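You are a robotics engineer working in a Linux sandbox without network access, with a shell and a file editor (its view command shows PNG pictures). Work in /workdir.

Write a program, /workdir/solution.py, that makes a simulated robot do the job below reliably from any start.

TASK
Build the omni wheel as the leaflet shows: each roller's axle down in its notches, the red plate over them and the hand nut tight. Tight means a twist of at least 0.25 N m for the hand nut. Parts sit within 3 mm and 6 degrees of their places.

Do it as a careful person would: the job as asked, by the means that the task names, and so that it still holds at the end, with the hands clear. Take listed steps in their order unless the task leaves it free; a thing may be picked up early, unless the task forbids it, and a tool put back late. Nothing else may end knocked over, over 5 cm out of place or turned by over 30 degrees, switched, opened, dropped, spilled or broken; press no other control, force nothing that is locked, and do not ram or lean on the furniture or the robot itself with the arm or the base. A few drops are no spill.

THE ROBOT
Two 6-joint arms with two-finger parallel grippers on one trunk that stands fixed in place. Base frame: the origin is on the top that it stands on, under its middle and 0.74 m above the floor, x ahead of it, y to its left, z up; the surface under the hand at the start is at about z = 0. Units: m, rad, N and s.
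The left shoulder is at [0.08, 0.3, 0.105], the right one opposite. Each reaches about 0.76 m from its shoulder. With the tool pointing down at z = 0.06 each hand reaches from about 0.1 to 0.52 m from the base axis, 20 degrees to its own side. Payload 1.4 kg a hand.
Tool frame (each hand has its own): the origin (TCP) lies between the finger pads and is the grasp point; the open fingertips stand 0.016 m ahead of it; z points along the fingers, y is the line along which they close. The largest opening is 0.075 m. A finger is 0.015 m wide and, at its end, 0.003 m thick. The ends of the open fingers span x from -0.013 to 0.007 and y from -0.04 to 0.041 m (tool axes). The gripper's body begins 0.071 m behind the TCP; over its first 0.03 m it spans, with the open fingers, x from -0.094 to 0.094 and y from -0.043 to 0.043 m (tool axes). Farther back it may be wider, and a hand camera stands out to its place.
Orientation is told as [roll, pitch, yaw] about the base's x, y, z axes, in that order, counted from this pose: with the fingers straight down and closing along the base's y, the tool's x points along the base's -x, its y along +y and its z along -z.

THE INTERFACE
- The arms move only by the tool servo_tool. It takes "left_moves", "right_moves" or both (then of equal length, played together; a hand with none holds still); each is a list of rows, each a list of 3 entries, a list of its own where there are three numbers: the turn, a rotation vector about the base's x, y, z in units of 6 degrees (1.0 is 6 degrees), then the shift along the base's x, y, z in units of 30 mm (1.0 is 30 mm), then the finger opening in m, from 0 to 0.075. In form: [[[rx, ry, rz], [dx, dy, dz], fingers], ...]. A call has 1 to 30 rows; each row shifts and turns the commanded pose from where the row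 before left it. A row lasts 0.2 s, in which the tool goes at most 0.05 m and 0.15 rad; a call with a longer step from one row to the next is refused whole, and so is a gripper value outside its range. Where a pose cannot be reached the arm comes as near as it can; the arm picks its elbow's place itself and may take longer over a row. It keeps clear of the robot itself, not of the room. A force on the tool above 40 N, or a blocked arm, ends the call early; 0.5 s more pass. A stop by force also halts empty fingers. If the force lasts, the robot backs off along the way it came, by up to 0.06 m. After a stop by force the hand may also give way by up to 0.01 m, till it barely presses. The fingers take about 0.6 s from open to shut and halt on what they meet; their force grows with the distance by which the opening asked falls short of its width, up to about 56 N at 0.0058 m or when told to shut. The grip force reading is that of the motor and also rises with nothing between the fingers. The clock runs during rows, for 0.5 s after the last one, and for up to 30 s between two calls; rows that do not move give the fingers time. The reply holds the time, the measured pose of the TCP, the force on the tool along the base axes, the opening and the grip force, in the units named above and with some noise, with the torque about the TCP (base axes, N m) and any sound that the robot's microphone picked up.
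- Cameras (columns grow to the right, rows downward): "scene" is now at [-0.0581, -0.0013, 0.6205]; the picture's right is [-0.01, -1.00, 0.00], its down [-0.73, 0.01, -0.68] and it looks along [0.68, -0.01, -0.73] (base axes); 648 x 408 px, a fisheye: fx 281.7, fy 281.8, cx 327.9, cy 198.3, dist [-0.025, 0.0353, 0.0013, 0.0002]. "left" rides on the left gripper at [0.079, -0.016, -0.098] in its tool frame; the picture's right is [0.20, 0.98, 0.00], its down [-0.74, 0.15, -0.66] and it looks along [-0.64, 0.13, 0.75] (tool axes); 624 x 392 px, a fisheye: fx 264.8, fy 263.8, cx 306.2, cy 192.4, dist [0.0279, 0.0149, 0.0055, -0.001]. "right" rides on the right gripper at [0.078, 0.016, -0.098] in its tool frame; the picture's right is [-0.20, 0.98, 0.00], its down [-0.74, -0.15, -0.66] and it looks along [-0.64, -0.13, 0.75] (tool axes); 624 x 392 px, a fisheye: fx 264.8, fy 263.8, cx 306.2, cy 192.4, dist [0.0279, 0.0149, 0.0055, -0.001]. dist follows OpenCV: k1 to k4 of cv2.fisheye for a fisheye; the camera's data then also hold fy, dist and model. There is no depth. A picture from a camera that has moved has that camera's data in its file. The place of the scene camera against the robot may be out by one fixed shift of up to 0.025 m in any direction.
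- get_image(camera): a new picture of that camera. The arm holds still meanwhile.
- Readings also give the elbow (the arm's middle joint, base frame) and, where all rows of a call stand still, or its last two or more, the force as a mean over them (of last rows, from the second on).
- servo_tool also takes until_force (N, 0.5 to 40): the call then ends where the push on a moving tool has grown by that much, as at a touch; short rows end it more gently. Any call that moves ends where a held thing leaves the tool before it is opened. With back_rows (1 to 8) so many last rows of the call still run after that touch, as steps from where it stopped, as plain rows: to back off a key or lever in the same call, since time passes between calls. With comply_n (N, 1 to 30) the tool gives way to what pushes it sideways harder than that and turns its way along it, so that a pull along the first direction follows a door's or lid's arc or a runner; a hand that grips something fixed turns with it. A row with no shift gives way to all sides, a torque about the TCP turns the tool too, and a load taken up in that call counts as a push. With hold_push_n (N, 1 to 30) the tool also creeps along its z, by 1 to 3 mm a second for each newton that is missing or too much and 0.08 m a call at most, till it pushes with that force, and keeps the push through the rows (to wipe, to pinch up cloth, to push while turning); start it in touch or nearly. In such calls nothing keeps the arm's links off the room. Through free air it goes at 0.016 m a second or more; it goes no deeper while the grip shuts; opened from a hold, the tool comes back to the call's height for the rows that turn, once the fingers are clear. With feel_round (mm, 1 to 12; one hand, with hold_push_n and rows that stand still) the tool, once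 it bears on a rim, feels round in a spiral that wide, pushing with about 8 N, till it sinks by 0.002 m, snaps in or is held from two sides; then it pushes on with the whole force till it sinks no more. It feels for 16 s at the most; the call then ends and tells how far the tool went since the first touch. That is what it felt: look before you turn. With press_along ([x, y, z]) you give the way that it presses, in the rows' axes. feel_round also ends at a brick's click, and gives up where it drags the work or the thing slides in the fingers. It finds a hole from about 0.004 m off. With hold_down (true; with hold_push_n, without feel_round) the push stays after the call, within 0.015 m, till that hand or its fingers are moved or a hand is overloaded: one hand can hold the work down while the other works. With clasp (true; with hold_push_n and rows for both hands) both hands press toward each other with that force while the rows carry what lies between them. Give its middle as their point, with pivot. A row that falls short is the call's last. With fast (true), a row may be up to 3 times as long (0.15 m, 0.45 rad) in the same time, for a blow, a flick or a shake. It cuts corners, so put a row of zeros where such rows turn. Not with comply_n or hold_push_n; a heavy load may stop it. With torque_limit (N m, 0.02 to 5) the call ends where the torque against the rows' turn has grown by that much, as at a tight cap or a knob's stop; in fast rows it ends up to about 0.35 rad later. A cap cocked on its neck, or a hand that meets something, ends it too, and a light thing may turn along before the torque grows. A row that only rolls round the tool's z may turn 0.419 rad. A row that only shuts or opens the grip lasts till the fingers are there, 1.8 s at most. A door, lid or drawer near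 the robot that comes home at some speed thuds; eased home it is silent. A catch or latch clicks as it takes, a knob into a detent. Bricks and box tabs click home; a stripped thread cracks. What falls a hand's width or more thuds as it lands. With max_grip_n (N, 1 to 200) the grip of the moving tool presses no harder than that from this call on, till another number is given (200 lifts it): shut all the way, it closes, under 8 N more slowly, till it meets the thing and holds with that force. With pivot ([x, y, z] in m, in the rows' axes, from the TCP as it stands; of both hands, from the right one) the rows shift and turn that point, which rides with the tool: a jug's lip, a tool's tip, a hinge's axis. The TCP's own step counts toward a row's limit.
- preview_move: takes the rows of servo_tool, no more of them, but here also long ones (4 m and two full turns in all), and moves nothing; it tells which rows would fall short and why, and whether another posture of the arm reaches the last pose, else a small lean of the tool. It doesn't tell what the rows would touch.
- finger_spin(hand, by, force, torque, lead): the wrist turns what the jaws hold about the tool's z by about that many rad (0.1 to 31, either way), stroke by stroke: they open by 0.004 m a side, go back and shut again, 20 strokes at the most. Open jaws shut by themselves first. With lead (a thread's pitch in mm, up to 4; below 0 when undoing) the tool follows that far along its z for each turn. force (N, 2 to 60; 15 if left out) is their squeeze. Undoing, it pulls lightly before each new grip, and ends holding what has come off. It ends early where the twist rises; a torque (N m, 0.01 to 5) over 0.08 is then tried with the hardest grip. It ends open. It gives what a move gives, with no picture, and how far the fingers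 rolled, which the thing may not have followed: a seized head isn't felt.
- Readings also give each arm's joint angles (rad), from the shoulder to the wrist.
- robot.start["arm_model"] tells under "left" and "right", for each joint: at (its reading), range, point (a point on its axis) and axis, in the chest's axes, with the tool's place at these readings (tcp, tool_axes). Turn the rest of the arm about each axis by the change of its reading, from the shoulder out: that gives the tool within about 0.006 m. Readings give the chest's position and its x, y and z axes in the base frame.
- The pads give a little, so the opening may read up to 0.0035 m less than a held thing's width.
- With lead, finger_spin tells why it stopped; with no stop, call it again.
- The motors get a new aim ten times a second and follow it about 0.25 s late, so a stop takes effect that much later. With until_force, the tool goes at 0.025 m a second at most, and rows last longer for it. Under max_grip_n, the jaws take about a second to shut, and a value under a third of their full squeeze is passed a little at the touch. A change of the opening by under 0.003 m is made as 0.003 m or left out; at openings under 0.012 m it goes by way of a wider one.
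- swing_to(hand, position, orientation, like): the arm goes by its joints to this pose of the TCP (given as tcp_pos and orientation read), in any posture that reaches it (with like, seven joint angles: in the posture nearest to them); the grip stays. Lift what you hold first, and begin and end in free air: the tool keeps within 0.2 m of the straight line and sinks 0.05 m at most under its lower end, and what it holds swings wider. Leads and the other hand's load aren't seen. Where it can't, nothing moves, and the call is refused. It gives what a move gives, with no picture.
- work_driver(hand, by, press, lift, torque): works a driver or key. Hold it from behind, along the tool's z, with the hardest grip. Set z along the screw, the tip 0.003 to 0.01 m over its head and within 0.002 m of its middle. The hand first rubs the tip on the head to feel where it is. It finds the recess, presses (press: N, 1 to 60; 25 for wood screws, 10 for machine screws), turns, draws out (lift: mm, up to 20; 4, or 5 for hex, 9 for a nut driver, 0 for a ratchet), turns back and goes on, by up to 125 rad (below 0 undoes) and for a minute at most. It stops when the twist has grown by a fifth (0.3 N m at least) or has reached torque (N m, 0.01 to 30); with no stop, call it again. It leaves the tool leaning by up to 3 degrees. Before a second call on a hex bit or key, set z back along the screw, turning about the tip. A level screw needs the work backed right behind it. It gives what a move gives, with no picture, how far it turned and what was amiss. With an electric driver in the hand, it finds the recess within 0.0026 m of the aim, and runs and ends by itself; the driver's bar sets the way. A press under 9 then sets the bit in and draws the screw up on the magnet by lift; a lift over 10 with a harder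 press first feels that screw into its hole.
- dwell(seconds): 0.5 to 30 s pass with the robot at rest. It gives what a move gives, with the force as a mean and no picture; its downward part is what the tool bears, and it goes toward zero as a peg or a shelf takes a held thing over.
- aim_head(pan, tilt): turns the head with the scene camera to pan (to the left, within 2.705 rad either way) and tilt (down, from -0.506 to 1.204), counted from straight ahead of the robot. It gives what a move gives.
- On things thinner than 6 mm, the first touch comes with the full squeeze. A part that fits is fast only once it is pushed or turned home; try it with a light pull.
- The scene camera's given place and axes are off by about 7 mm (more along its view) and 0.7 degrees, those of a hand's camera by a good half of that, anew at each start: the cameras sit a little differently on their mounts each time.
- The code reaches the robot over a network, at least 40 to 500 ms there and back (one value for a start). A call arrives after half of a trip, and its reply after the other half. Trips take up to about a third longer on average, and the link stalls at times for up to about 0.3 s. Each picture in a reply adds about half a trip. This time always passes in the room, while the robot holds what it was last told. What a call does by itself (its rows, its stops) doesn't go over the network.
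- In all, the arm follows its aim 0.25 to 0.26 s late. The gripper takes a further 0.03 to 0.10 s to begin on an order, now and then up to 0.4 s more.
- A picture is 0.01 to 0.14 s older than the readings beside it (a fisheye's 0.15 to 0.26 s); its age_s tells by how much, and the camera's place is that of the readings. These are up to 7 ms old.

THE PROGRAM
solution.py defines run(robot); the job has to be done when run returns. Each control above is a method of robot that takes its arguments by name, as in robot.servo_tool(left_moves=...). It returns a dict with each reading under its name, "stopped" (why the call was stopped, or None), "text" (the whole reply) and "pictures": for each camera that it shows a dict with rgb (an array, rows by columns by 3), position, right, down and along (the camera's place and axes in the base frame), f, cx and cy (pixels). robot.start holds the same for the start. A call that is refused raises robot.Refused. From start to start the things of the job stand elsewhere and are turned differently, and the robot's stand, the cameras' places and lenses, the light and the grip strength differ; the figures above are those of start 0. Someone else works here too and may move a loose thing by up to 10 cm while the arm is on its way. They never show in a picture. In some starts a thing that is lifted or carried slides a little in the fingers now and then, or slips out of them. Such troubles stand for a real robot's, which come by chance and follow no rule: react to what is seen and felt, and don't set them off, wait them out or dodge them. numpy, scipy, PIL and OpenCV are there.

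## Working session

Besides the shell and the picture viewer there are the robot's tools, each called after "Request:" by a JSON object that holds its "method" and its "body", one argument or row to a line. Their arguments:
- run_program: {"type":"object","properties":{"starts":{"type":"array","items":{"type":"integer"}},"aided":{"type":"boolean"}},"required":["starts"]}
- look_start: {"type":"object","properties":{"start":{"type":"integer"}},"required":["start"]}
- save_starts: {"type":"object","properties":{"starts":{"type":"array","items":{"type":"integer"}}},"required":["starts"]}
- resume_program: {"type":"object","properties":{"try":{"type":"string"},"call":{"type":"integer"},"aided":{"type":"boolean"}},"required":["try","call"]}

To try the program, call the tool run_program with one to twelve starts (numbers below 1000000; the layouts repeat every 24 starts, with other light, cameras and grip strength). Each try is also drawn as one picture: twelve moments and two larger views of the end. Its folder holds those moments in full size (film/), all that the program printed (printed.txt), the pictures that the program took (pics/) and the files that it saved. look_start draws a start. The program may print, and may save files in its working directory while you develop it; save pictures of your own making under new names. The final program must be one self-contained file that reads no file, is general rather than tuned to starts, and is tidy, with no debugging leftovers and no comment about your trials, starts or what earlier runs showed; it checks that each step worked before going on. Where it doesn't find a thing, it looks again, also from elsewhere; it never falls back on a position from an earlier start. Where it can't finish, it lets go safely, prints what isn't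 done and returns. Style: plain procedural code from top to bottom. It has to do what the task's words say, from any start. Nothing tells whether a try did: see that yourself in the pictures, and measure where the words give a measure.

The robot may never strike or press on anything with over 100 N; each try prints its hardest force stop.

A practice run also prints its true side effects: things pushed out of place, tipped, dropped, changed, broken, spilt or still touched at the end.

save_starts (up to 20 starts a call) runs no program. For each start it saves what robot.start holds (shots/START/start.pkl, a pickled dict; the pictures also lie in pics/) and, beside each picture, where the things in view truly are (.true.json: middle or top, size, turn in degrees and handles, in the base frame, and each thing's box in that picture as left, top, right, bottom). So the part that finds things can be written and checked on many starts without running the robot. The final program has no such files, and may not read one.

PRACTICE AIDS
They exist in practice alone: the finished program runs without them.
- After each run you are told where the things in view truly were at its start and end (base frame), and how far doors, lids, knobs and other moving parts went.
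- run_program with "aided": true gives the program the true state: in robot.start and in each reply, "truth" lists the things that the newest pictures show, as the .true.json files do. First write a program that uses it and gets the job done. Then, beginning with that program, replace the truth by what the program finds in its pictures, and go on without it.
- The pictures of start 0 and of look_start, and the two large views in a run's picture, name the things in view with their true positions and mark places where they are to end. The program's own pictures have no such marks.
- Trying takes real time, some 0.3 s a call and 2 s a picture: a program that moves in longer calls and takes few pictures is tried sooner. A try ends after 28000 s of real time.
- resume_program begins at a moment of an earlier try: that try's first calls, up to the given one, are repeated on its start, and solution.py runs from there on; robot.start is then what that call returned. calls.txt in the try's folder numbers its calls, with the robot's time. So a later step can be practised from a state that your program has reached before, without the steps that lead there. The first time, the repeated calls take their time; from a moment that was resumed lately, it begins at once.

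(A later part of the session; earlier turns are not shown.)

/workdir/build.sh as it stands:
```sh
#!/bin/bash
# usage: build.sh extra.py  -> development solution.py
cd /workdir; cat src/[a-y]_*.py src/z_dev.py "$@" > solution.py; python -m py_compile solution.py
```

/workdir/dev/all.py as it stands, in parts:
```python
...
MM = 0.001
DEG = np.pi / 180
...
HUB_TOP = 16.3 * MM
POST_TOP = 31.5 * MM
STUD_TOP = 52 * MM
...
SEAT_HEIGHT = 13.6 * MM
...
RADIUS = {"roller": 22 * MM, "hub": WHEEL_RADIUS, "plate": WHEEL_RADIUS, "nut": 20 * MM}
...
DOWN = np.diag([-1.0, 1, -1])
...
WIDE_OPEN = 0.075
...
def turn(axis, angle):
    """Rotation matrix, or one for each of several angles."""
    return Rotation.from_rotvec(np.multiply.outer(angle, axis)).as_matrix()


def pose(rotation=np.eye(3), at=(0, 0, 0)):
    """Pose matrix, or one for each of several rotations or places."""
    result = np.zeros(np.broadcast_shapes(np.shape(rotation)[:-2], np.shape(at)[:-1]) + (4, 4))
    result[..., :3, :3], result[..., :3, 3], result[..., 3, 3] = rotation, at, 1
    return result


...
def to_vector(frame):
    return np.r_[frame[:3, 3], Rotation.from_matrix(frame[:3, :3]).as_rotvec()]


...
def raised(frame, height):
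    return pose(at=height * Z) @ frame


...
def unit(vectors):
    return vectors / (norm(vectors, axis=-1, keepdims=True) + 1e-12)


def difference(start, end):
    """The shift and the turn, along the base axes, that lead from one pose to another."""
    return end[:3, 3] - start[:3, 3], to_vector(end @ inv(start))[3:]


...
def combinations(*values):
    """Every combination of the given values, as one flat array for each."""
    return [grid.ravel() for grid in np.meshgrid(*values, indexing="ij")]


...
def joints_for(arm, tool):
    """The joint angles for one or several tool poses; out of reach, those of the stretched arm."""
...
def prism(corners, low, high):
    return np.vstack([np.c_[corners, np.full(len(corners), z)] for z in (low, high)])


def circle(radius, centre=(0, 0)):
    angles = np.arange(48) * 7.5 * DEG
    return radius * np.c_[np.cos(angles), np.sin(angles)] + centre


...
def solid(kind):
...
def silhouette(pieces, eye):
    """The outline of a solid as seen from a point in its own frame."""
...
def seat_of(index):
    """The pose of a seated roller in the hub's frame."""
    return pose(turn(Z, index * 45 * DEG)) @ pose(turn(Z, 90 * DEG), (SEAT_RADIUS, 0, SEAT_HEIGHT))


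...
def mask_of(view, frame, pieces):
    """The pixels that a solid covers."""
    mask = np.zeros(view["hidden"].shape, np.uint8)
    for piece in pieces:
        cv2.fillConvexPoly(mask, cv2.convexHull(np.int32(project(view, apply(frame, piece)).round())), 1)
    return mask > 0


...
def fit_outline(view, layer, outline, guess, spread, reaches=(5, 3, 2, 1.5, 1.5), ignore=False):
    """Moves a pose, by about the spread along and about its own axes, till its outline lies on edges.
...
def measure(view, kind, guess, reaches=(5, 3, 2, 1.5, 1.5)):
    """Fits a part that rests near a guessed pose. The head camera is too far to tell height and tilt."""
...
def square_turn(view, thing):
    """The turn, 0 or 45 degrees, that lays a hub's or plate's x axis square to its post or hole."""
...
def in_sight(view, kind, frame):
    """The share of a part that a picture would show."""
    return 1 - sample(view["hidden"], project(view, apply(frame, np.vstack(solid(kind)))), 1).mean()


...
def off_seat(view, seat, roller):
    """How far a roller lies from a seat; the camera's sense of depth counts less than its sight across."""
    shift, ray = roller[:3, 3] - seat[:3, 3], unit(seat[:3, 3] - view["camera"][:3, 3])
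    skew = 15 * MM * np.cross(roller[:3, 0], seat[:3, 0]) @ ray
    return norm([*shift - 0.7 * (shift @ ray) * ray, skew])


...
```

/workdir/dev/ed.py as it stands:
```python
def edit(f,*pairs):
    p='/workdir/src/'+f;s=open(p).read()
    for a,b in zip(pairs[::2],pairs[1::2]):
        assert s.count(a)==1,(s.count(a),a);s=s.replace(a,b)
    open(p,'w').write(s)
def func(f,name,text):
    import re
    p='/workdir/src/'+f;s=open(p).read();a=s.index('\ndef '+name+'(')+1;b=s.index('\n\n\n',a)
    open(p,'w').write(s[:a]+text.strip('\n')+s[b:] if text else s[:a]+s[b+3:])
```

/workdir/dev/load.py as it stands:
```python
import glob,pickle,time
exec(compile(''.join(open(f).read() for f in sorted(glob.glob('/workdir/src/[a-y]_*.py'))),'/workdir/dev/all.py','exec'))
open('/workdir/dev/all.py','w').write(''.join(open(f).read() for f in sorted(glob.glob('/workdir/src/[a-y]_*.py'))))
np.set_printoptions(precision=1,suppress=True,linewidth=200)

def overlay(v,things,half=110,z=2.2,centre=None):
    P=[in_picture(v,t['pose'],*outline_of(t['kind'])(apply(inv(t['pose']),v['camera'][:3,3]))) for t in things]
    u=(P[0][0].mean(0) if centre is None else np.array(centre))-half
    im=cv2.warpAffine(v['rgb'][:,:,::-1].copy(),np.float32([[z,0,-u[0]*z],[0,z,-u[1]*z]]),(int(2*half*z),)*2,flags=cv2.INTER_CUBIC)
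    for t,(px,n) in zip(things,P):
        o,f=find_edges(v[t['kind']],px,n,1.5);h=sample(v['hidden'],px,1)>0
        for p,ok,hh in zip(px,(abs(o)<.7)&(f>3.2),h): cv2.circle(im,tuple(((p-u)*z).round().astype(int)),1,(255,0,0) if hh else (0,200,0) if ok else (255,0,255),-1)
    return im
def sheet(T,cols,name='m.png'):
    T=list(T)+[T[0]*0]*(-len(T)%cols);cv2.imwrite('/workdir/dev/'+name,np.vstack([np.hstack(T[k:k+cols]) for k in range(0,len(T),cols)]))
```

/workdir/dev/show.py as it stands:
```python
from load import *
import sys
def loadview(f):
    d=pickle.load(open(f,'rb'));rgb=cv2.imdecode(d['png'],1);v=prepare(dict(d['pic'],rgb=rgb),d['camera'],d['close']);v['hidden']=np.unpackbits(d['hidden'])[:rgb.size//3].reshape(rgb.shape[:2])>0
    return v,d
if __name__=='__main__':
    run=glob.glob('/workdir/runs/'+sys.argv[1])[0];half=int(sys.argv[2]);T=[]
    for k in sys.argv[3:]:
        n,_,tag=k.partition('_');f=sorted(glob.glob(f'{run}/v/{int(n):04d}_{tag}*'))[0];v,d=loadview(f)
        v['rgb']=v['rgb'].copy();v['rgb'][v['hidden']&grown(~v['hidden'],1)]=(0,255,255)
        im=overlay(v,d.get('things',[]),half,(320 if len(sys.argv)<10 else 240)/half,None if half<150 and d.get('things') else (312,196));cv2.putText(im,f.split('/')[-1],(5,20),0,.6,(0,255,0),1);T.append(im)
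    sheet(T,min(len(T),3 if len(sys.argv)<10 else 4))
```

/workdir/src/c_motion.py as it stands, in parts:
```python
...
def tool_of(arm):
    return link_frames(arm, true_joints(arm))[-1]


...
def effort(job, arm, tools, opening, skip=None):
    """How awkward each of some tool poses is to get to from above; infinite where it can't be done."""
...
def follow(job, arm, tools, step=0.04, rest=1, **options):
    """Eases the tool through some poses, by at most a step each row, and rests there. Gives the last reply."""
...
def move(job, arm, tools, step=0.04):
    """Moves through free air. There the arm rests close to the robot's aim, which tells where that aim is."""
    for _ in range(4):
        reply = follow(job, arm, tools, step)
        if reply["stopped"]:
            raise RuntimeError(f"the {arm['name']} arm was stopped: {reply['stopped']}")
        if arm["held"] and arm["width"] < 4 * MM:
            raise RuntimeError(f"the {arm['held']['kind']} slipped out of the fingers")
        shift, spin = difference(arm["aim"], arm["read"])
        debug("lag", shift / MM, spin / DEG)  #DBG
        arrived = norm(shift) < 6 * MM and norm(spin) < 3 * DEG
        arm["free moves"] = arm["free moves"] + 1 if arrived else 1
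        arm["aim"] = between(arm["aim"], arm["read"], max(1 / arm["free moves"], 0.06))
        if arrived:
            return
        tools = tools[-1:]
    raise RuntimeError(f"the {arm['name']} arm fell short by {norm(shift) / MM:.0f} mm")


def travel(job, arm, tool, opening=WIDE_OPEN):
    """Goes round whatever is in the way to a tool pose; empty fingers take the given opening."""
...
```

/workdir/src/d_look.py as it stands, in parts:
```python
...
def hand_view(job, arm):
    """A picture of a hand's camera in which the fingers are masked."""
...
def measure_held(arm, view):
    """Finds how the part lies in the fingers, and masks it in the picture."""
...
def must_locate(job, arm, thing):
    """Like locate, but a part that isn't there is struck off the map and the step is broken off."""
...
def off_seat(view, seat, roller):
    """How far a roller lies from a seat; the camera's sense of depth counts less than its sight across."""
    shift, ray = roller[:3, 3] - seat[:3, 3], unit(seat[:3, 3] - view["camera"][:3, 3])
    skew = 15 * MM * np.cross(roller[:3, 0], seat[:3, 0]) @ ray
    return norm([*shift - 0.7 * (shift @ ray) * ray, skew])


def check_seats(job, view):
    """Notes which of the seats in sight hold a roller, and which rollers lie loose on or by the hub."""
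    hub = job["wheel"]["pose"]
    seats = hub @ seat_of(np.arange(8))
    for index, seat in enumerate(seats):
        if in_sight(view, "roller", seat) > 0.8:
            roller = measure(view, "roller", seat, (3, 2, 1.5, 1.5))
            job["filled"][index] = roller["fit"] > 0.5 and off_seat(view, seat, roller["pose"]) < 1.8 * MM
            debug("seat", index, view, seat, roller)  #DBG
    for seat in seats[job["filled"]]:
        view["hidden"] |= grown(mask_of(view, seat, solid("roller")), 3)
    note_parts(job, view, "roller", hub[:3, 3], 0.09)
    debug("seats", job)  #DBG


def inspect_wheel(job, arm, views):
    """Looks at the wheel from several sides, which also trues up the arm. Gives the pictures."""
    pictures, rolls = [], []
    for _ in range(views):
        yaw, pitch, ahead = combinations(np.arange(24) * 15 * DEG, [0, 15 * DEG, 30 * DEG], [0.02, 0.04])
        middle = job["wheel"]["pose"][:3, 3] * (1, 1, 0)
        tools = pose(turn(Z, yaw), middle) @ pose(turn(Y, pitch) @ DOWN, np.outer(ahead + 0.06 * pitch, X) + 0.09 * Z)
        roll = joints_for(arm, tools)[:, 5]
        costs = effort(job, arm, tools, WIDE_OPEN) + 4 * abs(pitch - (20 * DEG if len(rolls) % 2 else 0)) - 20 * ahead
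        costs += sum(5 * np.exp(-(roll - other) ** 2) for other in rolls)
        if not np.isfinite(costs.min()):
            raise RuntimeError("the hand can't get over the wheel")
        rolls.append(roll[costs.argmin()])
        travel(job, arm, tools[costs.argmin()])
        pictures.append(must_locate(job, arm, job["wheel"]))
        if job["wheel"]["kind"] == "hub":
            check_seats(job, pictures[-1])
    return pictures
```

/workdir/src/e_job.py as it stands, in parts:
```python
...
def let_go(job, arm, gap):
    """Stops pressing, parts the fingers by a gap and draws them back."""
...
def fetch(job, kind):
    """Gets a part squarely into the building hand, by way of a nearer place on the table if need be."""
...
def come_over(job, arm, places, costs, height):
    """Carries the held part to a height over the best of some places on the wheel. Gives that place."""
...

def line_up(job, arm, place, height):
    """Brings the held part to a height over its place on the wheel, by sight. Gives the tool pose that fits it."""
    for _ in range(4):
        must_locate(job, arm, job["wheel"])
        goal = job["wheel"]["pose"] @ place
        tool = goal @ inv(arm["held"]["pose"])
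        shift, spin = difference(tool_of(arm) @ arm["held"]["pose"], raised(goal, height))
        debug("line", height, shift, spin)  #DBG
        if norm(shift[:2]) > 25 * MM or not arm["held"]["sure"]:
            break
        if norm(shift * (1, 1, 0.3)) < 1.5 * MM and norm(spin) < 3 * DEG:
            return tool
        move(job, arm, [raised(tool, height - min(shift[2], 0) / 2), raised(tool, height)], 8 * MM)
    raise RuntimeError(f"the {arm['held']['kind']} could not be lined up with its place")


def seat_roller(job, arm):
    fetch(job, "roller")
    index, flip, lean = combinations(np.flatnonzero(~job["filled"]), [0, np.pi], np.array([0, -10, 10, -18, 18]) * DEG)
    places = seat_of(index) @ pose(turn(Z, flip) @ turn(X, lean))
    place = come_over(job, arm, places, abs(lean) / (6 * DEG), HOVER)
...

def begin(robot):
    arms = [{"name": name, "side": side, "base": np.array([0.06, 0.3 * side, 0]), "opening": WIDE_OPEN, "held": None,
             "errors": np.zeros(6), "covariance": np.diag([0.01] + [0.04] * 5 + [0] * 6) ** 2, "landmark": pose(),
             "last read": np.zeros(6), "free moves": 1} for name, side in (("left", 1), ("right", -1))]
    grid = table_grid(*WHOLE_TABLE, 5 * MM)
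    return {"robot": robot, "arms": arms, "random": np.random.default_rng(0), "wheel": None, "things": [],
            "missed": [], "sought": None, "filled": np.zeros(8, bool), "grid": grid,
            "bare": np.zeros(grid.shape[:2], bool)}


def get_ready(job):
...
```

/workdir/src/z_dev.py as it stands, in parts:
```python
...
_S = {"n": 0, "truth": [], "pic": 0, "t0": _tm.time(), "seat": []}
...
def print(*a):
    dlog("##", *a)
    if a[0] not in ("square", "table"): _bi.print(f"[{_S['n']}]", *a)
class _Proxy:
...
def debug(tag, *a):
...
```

```bash
cd /workdir/dev && grep -n "seats" ../runs/011_start21/dbg.txt | cut -c1-200; cat > t_seat.py <<'EOF'
from show import *
run=glob.glob('/workdir/runs/'+sys.argv[1])[0]
def seated_outline(eye):
    points, tangents = silhouette(solid("roller"), eye)
    below = np.maximum(HUB_TOP - SEAT_HEIGHT - points[:, 2], 0)
    clear = abs(points[:, 0] + eye[0] / eye[2] * below) < 15.3 * MM
    return points[clear], tangents[clear]
for n in [int(l[1:l.index(']')]) for l in open(run+'/dbg.txt') if '] seats' in l]:
    v,d=loadview(glob.glob(f'{run}/v/{n:04d}_learn*')[0]); hub=measure(v,'hub',d['things'][0]['pose'])['pose']
    out=[]
    v2=dict(v,hidden=v['hidden']|mask_of(v,hub,[prism(circle(14*MM),HUB_TOP,POST_TOP),prism(circle(5*MM),POST_TOP,STUD_TOP)]))
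    for i,seat in enumerate(hub@seat_of(np.arange(8))):
        if in_sight(v,'roller',seat)>0.8:
            r=measure(v,'roller',seat,(3,2,1.5,1.5))
            if r['fit']>0:
                r2=fit_outline(v2,'roller',seated_outline,seat,[20*MM,20*MM,8*MM,4*DEG,4*DEG,20*DEG],(3,2,1.5,1.5))
                ray=unit(v['camera'][:3,3]-seat[:3,3])
                out.append(f"{i}: {np.arccos(ray[2])/DEG:.0f}° {r['fit']:.2f}/{off_seat(v,seat,r['pose'])/MM:.1f} {to_vector(inv(seat)@r['pose'])[:3]/MM} | {r2['fit']:.2f}/{off_seat(v,seat,r2['pose'])/MM:.1f} {to_vector(inv(seat)@r2['pose'])[:3]/MM}")
    print(n,*out,sep='\n   ')
EOF
python t_seat.py '011*'
```

```text
14:[11] seats [0 0 0 0 0 0 0 0] 0:- 1:- 4:- 5:- 6:- 7:-
19:[14] seats [0 0 0 0 0 0 0 0] 0:- 1:- 2:- 3:- 4:- 5:-
23:[16] seats [0 0 0 0 0 0 0 0] 0:- 1:- 2:- 3:- 6:- 7:-
27:[18] seats [0 0 0 0 0 0 0 0] 0:- 3:- 4:- 5:- 6:- 7:-
71:[43] seats [0 1 0 0 0 0 0 0] 1:0.84/0.9 2:- 3:- 4:- 5:- 6:-
110:[66] seats [0 1 0 0 0 0 1 0] 0:- 1:0.90/1.3 2:- 3:- 4:- 5:- 6:0.83/0.9
154:[91] seats [0 0 0 0 0 1 1 0] 0:- 1:0.76/2.0 2:- 3:- 4:- 5:0.81/0.9 7:-
193:[114] seats [0 0 0 0 1 1 1 0] 0:- 1:0.91/3.2 4:0.84/1.2 5:1.00/1.4 6:0.84/1.0 7:-
255:[153] seats [0 0 0 1 1 1 1 0] 0:- 3:0.85/0.9 4:1.00/1.3 5:0.83/0.9 6:0.83/1.1 7:-
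11
14
16
18
43
   1: 28° 0.84/0.9 [-0.7  0.2 -2.5] | 1.00/1.0 [-0.8  0.2 -2.6]
66
   1: 44° 0.90/1.3 [-0.  -2.7 -3.2] | 0.91/1.1 [ 0.  -2.1 -2.6]
   6: 28° 0.83/0.9 [ 0.6 -0.5 -2.2] | 0.99/1.0 [ 0.7 -0.5 -2.5]
91
   1: 40° 0.76/2.0 [-2.4 -3.5 -5.1] | 0.97/1.7 [-1.9 -2.9 -4.3]
   5: 27° 0.81/0.9 [ 1.3 -0.1 -2.4] | 1.00/0.9 [ 1.4 -0.1 -2.6]
114
   1: 46° 0.91/3.2 [ 0.8 -7.5 -7.4] | 0.91/2.9 [ 0.7 -6.9 -6.8]
   4: 27° 0.84/1.2 [-1.2 -0.2 -3.4] | 1.00/1.4 [-1.7 -0.1 -4.1]
   5: 17° 1.00/1.4 [ 0.   1.5 -4.2] | 1.00/1.4 [ 0.   1.5 -4.1]
   6: 24° 0.84/1.0 [ 0.6  0.  -2.6] | 1.00/1.0 [ 0.6  0.  -2.7]
153
   3: 28° 0.85/0.9 [-1.3 -0.1 -2.6] | 1.00/1.1 [-1.8  0.  -3.3]
   4: 18° 1.00/1.3 [ 0.   0.9 -4. ] | 1.00/1.3 [ 0.   0.9 -4. ]
   5: 25° 0.83/0.9 [ 1.3  0.6 -2.6] | 1.00/0.8 [ 1.1  0.6 -2.3]
   6: 37° 0.83/1.1 [ 1.1 -1.2 -2.5] | 1.00/1.4 [ 1.9 -1.5 -3.4]
```

```bash
cd /workdir/dev && cat > e1.py <<'EOF'
from ed import *
edit('c_motion.py','arrived = norm(shift) < 6 * MM and norm(spin) < 3 * DEG','arrived = norm(shift * (1, 1, 0.5)) < 6 * MM and norm(spin) < 3 * DEG')
edit('d_look.py','return norm([*shift - 0.7 * (shift @ ray) * ray, skew])','return norm([*shift - 0.88 * (shift @ ray) * ray, skew])',
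'''        if in_sight(view, "roller", seat) > 0.8:
''','''        if in_sight(view, "roller", seat) > 0.8 and unit(view["camera"][:3, 3] - seat[:3, 3])[2] > 0.77:
''','roller["pose"]) < 1.8 * MM','roller["pose"]) < 1.6 * MM')
func('d_look.py','inspect_wheel','''
def inspect_wheel(job, arm, views):
    """Looks at the wheel from several sides, past what the hand holds. That also trues up the arm."""
    rolls = []
    for _ in range(views):
        yaw, pitch, ahead = combinations(np.arange(24) * 15 * DEG, [0, 15 * DEG, 30 * DEG], [0.02, 0.04])
        ahead += 0.06 * pitch + (0.7 * RADIUS[arm["held"]["kind"]] if arm["held"] else 0)
        middle = job["wheel"]["pose"][:3, 3] * (1, 1, 0)
        tools = pose(turn(Z, yaw), middle) @ pose(turn(Y, pitch) @ DOWN, np.outer(ahead, X) + 0.095 * Z)
        roll = joints_for(arm, tools)[:, 5]
        costs = effort(job, arm, tools, WIDE_OPEN) + 6 * abs(pitch - len(rolls) % 2 * 20 * DEG) - 20 * ahead
        costs += sum(5 * np.exp(-(roll - other) ** 2) for other in rolls)
        if not np.isfinite(costs.min()):
            raise RuntimeError("the hand can't get over the wheel")
        rolls.append(roll[costs.argmin()])
        travel(job, arm, tools[costs.argmin()])
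        view = must_locate(job, arm, job["wheel"])
        if job["wheel"]["kind"] == "hub":
            check_seats(job, view)
    return view
''')
func('e_job.py','line_up','''
def line_up(job, arm, place, height):
    """Brings the held part to a height over its place on the wheel, by sight. Gives the tool pose that fits it."""
    lead = np.zeros(3)
    for attempt, tolerance in enumerate(np.array([1.2, 1.2, 1.5, 1.8, 2.2, 3]) * MM):
        must_locate(job, arm, job["wheel"])
        goal = job["wheel"]["pose"] @ place
        shift, spin = difference(tool_of(arm) @ arm["held"]["pose"], raised(goal, height))
        debug("line", height, shift, spin)  #DBG
        if norm(shift[:2]) > 25 * MM or not arm["held"]["sure"]:
            break
        there = norm(shift * (1, 1, 0.15)) < tolerance and norm(spin) < 3 * DEG
        if attempt and not there:
            lead[:2] += np.clip(shift[:2] / 2, -1 * MM, 1 * MM)
        tool = pose(at=lead) @ goal @ inv(arm["held"]["pose"])
        if there:
            return tool
        move(job, arm, [raised(tool, height - min(shift[2], 0) / 2), raised(tool, height)], 8 * MM)
    raise RuntimeError(f"the {arm['held']['kind']} could not be lined up with its place")
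''')
edit('e_job.py','''def begin(robot):''','''def height_over(job, arm, place):
    """How far the held part stands over a place on the wheel."""
    return (inv(job["wheel"]["pose"] @ place) @ tool_of(arm) @ arm["held"]["pose"])[2, 3]


def fit_plate(job, arm):
    fetch(job, "plate")
    view = inspect_wheel(job, arm, 1)
    if not job["filled"].all():
        raise RuntimeError("a roller has left its seat")
    plate = {"kind": "plate", "pose": tool_of(arm) @ arm["held"]["pose"], "foot": HUB_TOP, "fit": 1, "seen": 1}
    angles = square_turn(view, job["wheel"]) - square_turn(view, plate) + np.arange(4) * 90 * DEG
    place = come_over(job, arm, pose(turn(Z, angles), HUB_TOP * Z), 0, 55 * MM)
    line_up(job, arm, place, 46 * MM)
    for _ in range(3):
        tool = line_up(job, arm, place, 20 * MM)
        follow(job, arm, [raised(tool, 18 * MM), raised(tool, -7 * MM)], 3 * MM)
        measure_held(arm, hand_view(job, arm))
        debug("line", 0, *difference(tool_of(arm) @ arm["held"]["pose"], job["wheel"]["pose"] @ place))  #DBG
        if height_over(job, arm, place) < 3 * MM:
            job["wheel"] = dict(plate, pose=job["wheel"]["pose"] @ place)
            let_go(job, arm, 14 * MM)
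            inspect_wheel(job, arm, 1)
            return
        move(job, arm, [raised(tool, 20 * MM)], 5 * MM)
    raise RuntimeError("the plate doesn't go down over the post")


def start_nut(job, arm):
    fetch(job, "nut")
    places = pose(turn(Z, np.arange(36) * 10 * DEG), (STUD_TOP - HUB_TOP) * Z)
    rolls = joints_for(arm, job["wheel"]["pose"] @ places @ inv(arm["held"]["pose"]))[:, 5]
    place = come_over(job, arm, places, 2 * abs(rolls - 1.5), 25 * MM)
    tool = line_up(job, arm, place, 8 * MM)
    debug("mark", job, "over stud")  #DBG
    follow(job, arm, [raised(tool, 6 * MM), raised(tool, -10 * MM)], 3 * MM)
    must_locate(job, arm, job["wheel"])
    debug("line", 0, *difference(tool_of(arm) @ arm["held"]["pose"], job["wheel"]["pose"] @ place))  #DBG


def begin(robot):''')
EOF
python e1.py; cat > x1.py <<'EOF'
def run(robot):
    job = begin(_Proxy(robot)); _S["job"] = job
    try:
        get_ready(job)
        while not job["filled"].all():
            debug("mark", job, "roller", job["filled"].sum())
            seat_roller(job, job["builder"])
        inspect_wheel(job, job["builder"], 2)
        debug("mark", job, "plate")
        fit_plate(job, job["builder"])
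        debug("mark", job, "nut")
        start_nut(job, job["builder"])
        debug("mark", job, "end")
    except Exception: print(_tb.format_exc())
EOF
cd ..; ./build.sh dev/x1.py
```

```text
(no output)
```

Request:
{"method": "run_program", "body": {
  "starts": [21,13,18],
  "aided": true
}}

```text
start 21: the program ran to its end; ended at 297 s after 147 calls; force stops 0; side effects: omni roller is still touched; picture: runs/012_start21/film.png
truly, at the start (base frame, m): omni wheel hub middle [0.272, -0.078, 0.026], turned 113.0 degrees; rubber roller middle [0.183, 0.246, 0.012], turned -50.0 degrees; rubber roller middle [0.254, 0.226, 0.012], turned 125.0 degrees; rubber roller middle [0.395, 0.154, 0.012], turned -140.0 degrees; rubber roller middle [0.135, 0.032, 0.012], turned 178.0 degrees; rubber roller middle [0.102, -0.111, 0.012], turned 84.0 degrees; rubber roller middle [0.258, -0.22, 0.012], turned 7.0 degrees; rubber roller middle [0.435, -0.323, 0.012], turned 144.0 degrees; rubber roller middle [0.047, -0.11, 0.012], turned 52.0 degrees; clamp plate middle [0.258, -0.548, 0.009], turned -108.0 degrees; hand nut middle [0.323, 0.265, 0.009], turned -149.0 degrees; roller rack middle [0.254, -0.315, 0.004], turned -90.0 degrees; roller rack middle [0.254, 0.115, 0.004], turned -90.0 degrees; leaflet middle [0.574, -0.014, 0.133], turned -103.0 degrees
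truly, at the end (base frame, m): omni wheel hub middle [0.272, -0.078, 0.026], turned 113.0 degrees; rubber roller middle [0.183, 0.246, 0.012], turned -50.0 degrees; rubber roller middle [0.254, 0.226, 0.012], turned 125.0 degrees; rubber roller middle [0.395, 0.154, 0.012], turned -140.0 degrees; rubber roller middle [0.294, -0.025, 0.014], turned 158.0 degrees; rubber roller middle [0.219, -0.101, 0.014], turned 112.0 degrees; rubber roller middle [0.295, -0.132, 0.014], turned 23.0 degrees; rubber roller middle [0.25, -0.132, 0.014], turned 158.0 degrees; rubber roller middle [0.25, -0.026, 0.035], turned 23.0 degrees; clamp plate middle [0.258, -0.548, 0.009], turned -108.0 degrees; hand nut middle [0.323, 0.265, 0.009], turned -149.0 degrees; roller rack middle [0.254, 0.115, 0.004], turned -90.0 degrees; roller rack middle [0.254, -0.315, 0.004], turned -90.0 degrees; leaflet middle [0.574, -0.014, 0.133], turned -103.0 degrees
[147] Traceback (most recent call last):
  File "solution.py", line 1287, in run
    seat_roller(job, job["builder"])
    ~~~~~~~~~~~^^^^^^^^^^^^^^^^^^^^^
  File "solution.py", line 1142, in seat_roller
    tool = line_up(job, arm, place, 18 * MM)
  File "solution.py", line 1133, in line_up
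    raise RuntimeError(f"the {arm['held']['kind']} could not be lined up with its place")
RuntimeError: the roller could not be lined up with its place

start 13: the program ran to its end; ended at 74 s after 37 calls; force stops 0; side effects: omni roller is still touched; picture: runs/012_start13/film.png
truly, at the start (base frame, m): omni wheel hub middle [0.188, -0.052, 0.026], turned 31.0 degrees; rubber roller middle [0.438, 0.279, 0.012], turned -174.0 degrees; rubber roller middle [0.35, 0.048, 0.012], turned -6.0 degrees; rubber roller middle [0.27, 0.434, 0.012], turned 167.0 degrees; rubber roller middle [0.056, 0.09, 0.012], turned 126.0 degrees; rubber roller middle [0.228, -0.32, 0.012], turned 120.0 degrees; rubber roller middle [0.365, -0.122, 0.012], turned 91.0 degrees; rubber roller middle [0.331, -0.059, 0.012], turned 130.0 degrees; rubber roller middle [0.395, -0.286, 0.012], turned 105.0 degrees; clamp plate middle [0.364, -0.422, 0.009], turned 73.0 degrees; hand nut middle [0.445, 0.408, 0.009], turned 129.0 degrees; roller rack middle [0.342, 0.18, 0.004], turned -111.0 degrees; roller rack middle [0.254, -0.215, 0.004], turned -90.0 degrees; leaflet middle [0.567, -0.005, 0.133], turned -83.0 degrees
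truly, at the end (base frame, m): omni wheel hub middle [0.188, -0.052, 0.026], turned 31.0 degrees; rubber roller middle [0.438, 0.279, 0.012], turned -174.0 degrees; rubber roller middle [0.35, 0.048, 0.012], turned -6.0 degrees; rubber roller middle [0.27, 0.434, 0.012], turned 167.0 degrees; rubber roller middle [0.056, 0.09, 0.012], turned 126.0 degrees; rubber roller middle [0.228, -0.32, 0.012], turned 120.0 degrees; rubber roller middle [0.201, 0.005, 0.035], turned 166.0 degrees; hand nut middle [0.445, 0.408, 0.009], turned 129.0 degrees; roller rack middle [0.342, 0.18, 0.004], turned -111.0 degrees; roller rack middle [0.254, -0.215, 0.004], turned -90.0 degrees; leaflet middle [0.567, -0.005, 0.133], turned -83.0 degrees
[37] Traceback (most recent call last):
  File "solution.py", line 1287, in run
    seat_roller(job, job["builder"])
    ~~~~~~~~~~~^^^^^^^^^^^^^^^^^^^^^
  File "solution.py", line 1142, in seat_roller
    tool = line_up(job, arm, place, 18 * MM)
  File "solution.py", line 1133, in line_up
    raise RuntimeError(f"the {arm['held']['kind']} could not be lined up with its place")
RuntimeError: the roller could not be lined up with its place

start 18: the program ran to its end; ended at 106 s after 50 calls; force stops 0; side effects: omni roller is still touched; picture: runs/012_start18/film.png
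truly, at the start (base frame, m): omni wheel hub middle [0.332, -0.197, 0.026], turned -46.0 degrees; rubber roller middle [0.089, 0.041, 0.012], turned 172.0 degrees; rubber roller middle [0.368, -0.085, 0.012], turned -149.0 degrees; rubber roller middle [0.201, 0.152, 0.012], turned -39.0 degrees; rubber roller middle [0.402, -0.273, 0.012], turned -38.0 degrees; rubber roller middle [0.224, -0.244, 0.012], turned 87.0 degrees; rubber roller middle [0.625, -0.319, 0.012], turned -117.0 degrees; rubber roller middle [0.253, -0.32, 0.012], turned -122.0 degrees; rubber roller middle [0.326, -0.425, 0.012], turned -130.0 degrees; clamp plate middle [0.726, -0.392, 0.009], turned 39.0 degrees; hand nut middle [0.281, 0.054, 0.009], turned 50.0 degrees; roller rack middle [0.473, -0.326, 0.004], turned -45.0 degrees; leaflet middle [0.615, -0.03, 0.133], turned -56.0 degrees; roller rack middle [0.169, -0.022, 0.004], turned -45.0 degrees
truly, at the end (base frame, m): omni wheel hub middle [0.332, -0.197, 0.026], turned -46.0 degrees; rubber roller middle [0.089, 0.041, 0.012], turned 172.0 degrees; rubber roller middle [0.368, -0.085, 0.012], turned -149.0 degrees; rubber roller middle [0.201, 0.152, 0.012], turned -39.0 degrees; rubber roller middle [0.33, -0.255, 0.031], turned -2.0 degrees; rubber roller middle [0.224, -0.244, 0.012], turned 87.0 degrees; rubber roller middle [0.625, -0.319, 0.012], turned -117.0 degrees; rubber roller middle [0.253, -0.32, 0.012], turned -122.0 degrees; rubber roller middle [0.326, -0.425, 0.012], turned -130.0 degrees; clamp plate middle [0.726, -0.392, 0.009], turned 39.0 degrees; hand nut middle [0.281, 0.054, 0.009], turned 50.0 degrees; roller rack middle [0.473, -0.326, 0.004], turned -45.0 degrees; roller rack middle [0.169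, -0.022, 0.004], turned -45.0 degrees; leaflet middle [0.615, -0.03, 0.133], turned -56.0 degrees
[50] Traceback (most recent call last):
  File "solution.py", line 1287, in run
    seat_roller(job, job["builder"])
    ~~~~~~~~~~~^^^^^^^^^^^^^^^^^^^^^
  File "solution.py", line 1151, in seat_roller
    raise RuntimeError("the roller doesn't go down into its notches")
RuntimeError: the roller doesn't go down into its notches
```

```bash
cd /workdir; for s in 21 13 18; do echo == $s; grep -v "^ \|lag\|Trace" runs/012_start$s/dbg.txt | tail -n 22 | cut -c1-190; done
```

```text
== 21
[131]   > servo r 2 [0. 0. 0.]  t 267.2 [107.  -67.4  28.6] F [0.0, -0.1, -1.0] Tz -0.01 w 0.0362 
[132]   > servo r 10 [-11.1  -7.5  48.3]  t 270.2 [ 95.2 -75.6  73.4] F [0.9, 0.6, -2.1] Tz 0.01 w 0.0362 
[133] survey h0.98[267. -83.] n1.00[326. 266.] n0.75[-94. 289.] n0.46[-93. 320.] n0.45[  40. -246.] n0.42[  17. -123.] r1.00[398. 155.] r1.00[256. 227.] r1.00[184. 247.] n0.65[192. -69.] p0.
[133] grasp right roller [119.7 -79.8   9.9   0.1  -0.1  30. ] 0.4 [-0.  0.  0.]
[134]   > servo r 9 [19.3  8.2 -3.2]  t 275.3 [114.6 -67.1  72.6] F [-1.1, -1.6, -1.4] Tz -0.04 w 0.0393 
[135] learn roller fit 0.97 seen 1.00 sur 815 miss [-3.2 -2.1 -1.8 -0.7  2.7  0. ] err [-1.3  1.   0.3  2.  -0.1  2.9] at [118.6 -81.7  11.7  -0.2   0.6  30.6] ([0.126, -0.081, 0.012], 32.0,
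[136]   > servo r 8 [ -1.1  -2.4 -27.8]  t 278.7 [113.9 -68.7  47.7] F [0.0, 0.2, 1.0] Tz 0.02 w 0.0393 
[137] learn roller fit 0.98 seen 1.00 sur 2 miss [-0.8  0.5 -0.4  0.8  2.1 -0.1] err [-1.5  0.9  0.3  1.9 -0.   2.8] at [118.4 -81.4  11.7  -0.3   1.1  30.4] ([0.126, -0.081, 0.012], 32.0, 9
[138]   > servo r 11 [ -0.7   0.4 -22.8]  t 282.7 [113.9 -68.6  24.3] F [0.3, -0.2, 0.4] Tz -0.02 w 0.0393 
[140]   > servo r 2 [0. 0. 0.]  t 285.1 [114.1 -68.5  23.9] F [0.5, 0.8, 2.3] Tz 0.0 w 0.0225 
[142]   > servo r 10 [ 0.5 -0.3 50.7]  t 288.8 [113.8 -69.9  70.3] F [1.0, -0.5, -1.1] Tz 0.03 w 0.0225 
[143] held roller fit 0.86 seen 0.62 [-1.9 -0.1  9.5] axis [-57.3   0.5   0.1] was [-1.7 -0.1  9.1] at [118.7 -82.4  57.7] ([0.125, -0.081, 0.058], 32.0, 9)
[144]   > servo r 9 [128.2  53.8   4.8]  t 292.6 [240.7 -14.8  78.2] F [-4.8, -5.1, -2.4] Tz -0.05 w 0.0225 
[145] held roller fit 0.83 seen 0.62 [-1.9 -0.1  9.5] axis [-57.3  -0.1   0.5] was [-1.9 -0.1  9.5] at [245.2 -28.5  63.9] ([0.249, -0.024, 0.067], 23.0, 10)
[145] learn hub fit 0.98 seen 0.74 sur 3068 miss [-0.9 -0.2 -1.   0.   0.  -0. ] err [-1.5  0.7  0.2  2.1 -0.1  2.8] at [266.3 -83.9  -0.    0.   -0.   20.9] ([0.272, -0.078, 0.026], 113.0, 
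[145] line 18.0 [ 0.1 -1.8 33.2] [-1.  -0.3  0.2]
[146]   > servo r 10 [  0.4  -0.  -33. ]  t 296.4 [242.2 -15.6  46.7] F [-1.0, 0.1, 0.5] Tz 0.0 w 0.0225 
[147] held roller fit 0.58 seen 0.64 [-1.8 -0.5  9.1] axis [-57.   -3.3  -4.3] was [-1.9 -0.1  9.5] at [245.6 -30.8  33.3] ([0.25, -0.026, 0.035], 23.0, 11)
[147] learn hub fit 0.98 seen 0.65 sur 1 miss [-0.7  0.6 -0.2  0.2 -0.1  0.1] err [-1.6  0.8  0.1  2.2 -0.1  2.8] at [266.  -84.2  -0.    0.   -0.   20.9] ([0.272, -0.078, 0.026], 113.0, 0)
[147] line 18.0 [0.6 0.9 1.4] [-0.3 -0.  -0. ]
RuntimeError: the roller could not be lined up with its place

== 13
[21] grasp right roller [334.5 -59.1  11.4   0.   -0.  129.3] 0.3 [-0.  0.  0.]
[22]   > servo r 16 [200.8  11.6 -20.4]  t 55.5 [331.8 -60.   71.9] F [-1.6, -1.8, -1.2] Tz 0.0 w 0.0382 
[23] learn roller fit 0.96 seen 1.00 sur 4211 miss [-0.9  3.5 -8.3  0.6  0.7 -0. ] err [ 0.6  0.3 -0.  -0.3 -2.8  1.1] at [333.2 -61.    6.5  -0.    0.  129.7] ([0.331, -0.059, 0.012], 130.0
[23] grasp right roller [333.2 -61.    6.5  -0.    0.  129.7] 0.2 [-0.  0.  0.]
[24]   > servo r 4 [-1.7 -2.6 -7.2]  t 57.4 [330.1 -61.8  66. ] F [-5.3, -4.1, -1.4] Tz -0.05 w 0.0382 
[25] learn roller fit 0.94 seen 1.00 sur 1 miss [ 0.6 -0.2 -0.3  0.2 -1.4  0.3] err [ 0.6  0.3 -0.  -0.3 -2.9  1.1] at [333.2 -60.9   6.3   0.   -0.  129.8] ([0.331, -0.059, 0.012], 130.0, 0
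[26]   > servo r 8 [ -0.1   0.5 -28.3]  t 60.0 [330.6 -60.7  38.8] F [-0.8, 1.0, 0.3] Tz -0.01 w 0.0382 
[27] learn roller fit 0.95 seen 1.00 sur 1 miss [-0.   0.5  1.6 -1.5 -0.7 -0. ] err [ 0.5  0.4 -0.1 -0.2 -2.8  1.1] at [332.9 -61.3   6.8   0.1  -0.1 129.8] ([0.331, -0.059, 0.012], 130.0, 0
[28]   > servo r 10 [ -0.6   0.  -21.4]  t 63.0 [329.7 -60.8  16.4] F [-0.2, -0.5, 0.3] Tz 0.01 w 0.0382 
[30]   > servo r 2 [0. 0. 0.]  t 64.6 [329.2 -60.6  16.2] F [-0.3, -1.0, 0.9] Tz -0.02 w 0.0223 
[32]   > servo r 10 [-1.  -0.3 51. ]  t 67.6 [327.4 -62.1  61.2] F [-0.7, -0.3, -2.1] Tz -0.01 w 0.0223 
[33] held roller fit 0.88 seen 0.58 [-0.7 -0.1  7. ] axis [-57.3   0.7   0.8] was [-2.2  0.2  9.2] at [331.6 -63.7  54.3] ([0.33, -0.06, 0.057], 130.0, 1)
[34]   > servo r 10 [-131.    63.9    4.9]  t 70.8 [198.6   2.   68.8] F [1.8, 0.9, -0.1] Tz -0.02 w 0.0223 
[35] held roller fit 0.83 seen 0.58 [-0.7 -0.1  7.1] axis [-57.3   0.6   0.4] was [-0.7 -0.1  7. ] at [202.7   2.4  61.6] ([0.202, 0.004, 0.064], 165.0, 2)
[35] learn hub fit 1.00 seen 0.93 sur 12247 miss [ 0.7 -0.4 -1.   0.4 -0.3  0. ] err [ 0.6  0.4 -0.1  0.2 -2.9  1. ] at [188.7 -54.7  -0.    0.   -0.   31.6] ([0.188, -0.052, 0.026], 31.0, 0
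[35] line 18.0 [ 0.6 -0.5 30.5] [ 1.8  0.5 -0.8]
[36]   > servo r 10 [  0.4  -0.4 -32.2]  t 73.8 [197.9   2.5  39.9] F [0.2, -0.1, 1.0] Tz -0.01 w 0.0223 
[37] held roller fit 0.62 seen 0.59 [-1.2 -0.5  8. ] axis [-57.3  -1.5   1.4] was [-0.7 -0.1  7.1] at [200.7   2.2  32.3] ([0.201, 0.005, 0.035], 166.0, 4)
[37] learn hub fit 0.99 seen 0.89 sur 0 miss [-0.3 -0.  -0.3  0.  -0.  -0. ] err [ 0.6  0.4 -0.2  0.3 -2.9  1.1] at [188.6 -54.9  -0.    0.   -0.   31.6] ([0.188, -0.052, 0.026], 31.0, 0)
[37] line 18.0 [0.9 0.1 1.8] [-0.   0.3 -0.3]
RuntimeError: the roller could not be lined up with its place

== 18
[41] held roller fit 0.90 seen 0.61 [-1.2  0.2 10.2] axis [57.2 -0.3 -2.6] was [-0.9  0.3  9.8] at [ 331.1 -251.5   31. ] ([0.33, -0.254, 0.032], -1.0, 3)
[41] learn hub fit 0.96 seen 0.90 sur 1 miss [ 0.6 -0.1 -0.1 -0.1 -0.2 -0.2] err [ 0.4  0.5 -0.4 -0.2 -0.1 -1.6] at [ 330.9 -194.2   -0.    -0.    -0.     0.2] ([0.332, -0.197, 0.026], -46.0
[41] line 18.0 [-0.4 -0.8 -0.6] [-0.   0.7  0.4]
[42]   > servo r 15 [  0.5   0.  -22.8]  t 91.2 [ 327.5 -255.3   23.9] F [2.3, 0.3, 3.7] Tz -0.01 w 0.0224 
[43] held roller fit 0.77 seen 0.74 [-17.9  -4.1  25.8] axis [56.7  0.8 -8.1] was [-1.2  0.2 10.2] at [ 348.9 -255.7   -1.7] ([0.331, -0.255, 0.015], -2.0, 3)
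[43] learn hub fit 0.96 seen 0.86 sur 1 miss [-0.2  0.3 -0.5 -0.  -0.   0. ] err [ 0.4  0.5 -0.5 -0.1 -0.  -1.7] at [ 330.9 -194.2   -0.     0.    -0.     0.2] ([0.332, -0.197, 0.026], -46.0
[43] line 0.0 [ 17.2   4.3 -15.6] [-0.2 -5.2 -1.3]
[44]   > servo r 11 [-0.2  0.2 22.6]  t 95.0 [ 326.7 -255.8   40. ] F [-0.3, 0.1, -1.2] Tz 0.05 w 0.0224 
[45] held roller fit 0.92 seen 0.58 [-0.7  0.5  9.6] axis [57.  -1.3 -5.5] was [-17.9  -4.1  25.8] at [ 330.2 -252.1   29.9] ([0.33, -0.255, 0.03], -2.0, 2)
[45] learn hub fit 0.97 seen 0.90 sur 1 miss [-0.2 -0.3  0.2 -0.1 -0.  -0.2] err [ 0.4  0.5 -0.5 -0.2 -0.  -1.6] at [ 330.9 -194.2   -0.     0.    -0.     0.2] ([0.332, -0.197, 0.026], -46.0
[45] line 18.0 [-0.7 -0.2 -1.8] [ 0.4 -2.9  0.9]
[46]   > servo r 4 [-0.4 -0.4 -0.4]  t 97.5 [ 326.2 -255.9   41.5] F [1.4, -0.3, 0.7] Tz 0.04 w 0.0224 
[47] held roller fit 0.89 seen 0.61 [-1.4  0.2 10.5] axis [57.2 -0.5 -2.4] was [-0.7  0.5  9.6] at [ 330.8 -252.1   30.8] ([0.33, -0.256, 0.032], -3.0, 5)
[47] learn hub fit 0.98 seen 0.91 sur 2 miss [-0.1  0.9  0.  -0.1 -0.2  0. ] err [ 0.3  0.5 -0.5 -0.1 -0.  -1.6] at [ 331.  -194.1   -0.    -0.    -0.     0.1] ([0.332, -0.197, 0.026], -46.0
[47] line 18.0 [-0.2  1.  -0.9] [-0.8  2.7 -0.6]
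[48]   > servo r 15 [ -0.1   1.  -21.9]  t 102.0 [ 326.8 -255.2   24.1] F [-0.4, -0.6, 2.9] Tz -0.01 w 0.0224 
[49] held roller fit 0.76 seen 0.74 [-16.4  -3.5  23.8] axis [ 56.    0.4 -12.3] was [-1.4  0.2 10.5] at [ 347.1 -255.7    0.7] ([0.33, -0.255, 0.015], -2.0, 3)
[49] learn hub fit 0.95 seen 0.86 sur 1 miss [ 0.2 -0.6  0.  -0.  -0.  -0.1] err [ 0.3  0.5 -0.5 -0.1 -0.  -1.6] at [ 330.9 -194.1   -0.    -0.    -0.     0.1] ([0.332, -0.197, 0.026], -46.0
[49] line 0.0 [ 15.2   3.5 -13.6] [ 0.8 -9.4 -0.9]
[50]   > servo r 11 [ 0.2 -0.5 23. ]  t 105.8 [ 326.6 -255.9   40.8] F [-0.1, 0.2, -0.9] Tz 0.01 w 0.0224 
RuntimeError: the roller doesn't go down into its notches
```

```bash
cd /workdir/dev; python show.py 012_start21 70 143 145_h 147_h; cp m.png m1.png; python show.py 012_start13 70 33 35_h 37_h; cp m.png m2.png; python show.py 012_start18 70 41_h 43_h 49_h; python -c "
import cv2,numpy as np
cv2.imwrite('m.png',cv2.resize(np.vstack([cv2.imread(f) for f in ('m1.png','m2.png','m.png')]),None,fx=.7,fy=.7,interpolation=cv2.INTER_AREA))"
```

```text
(no output)
```

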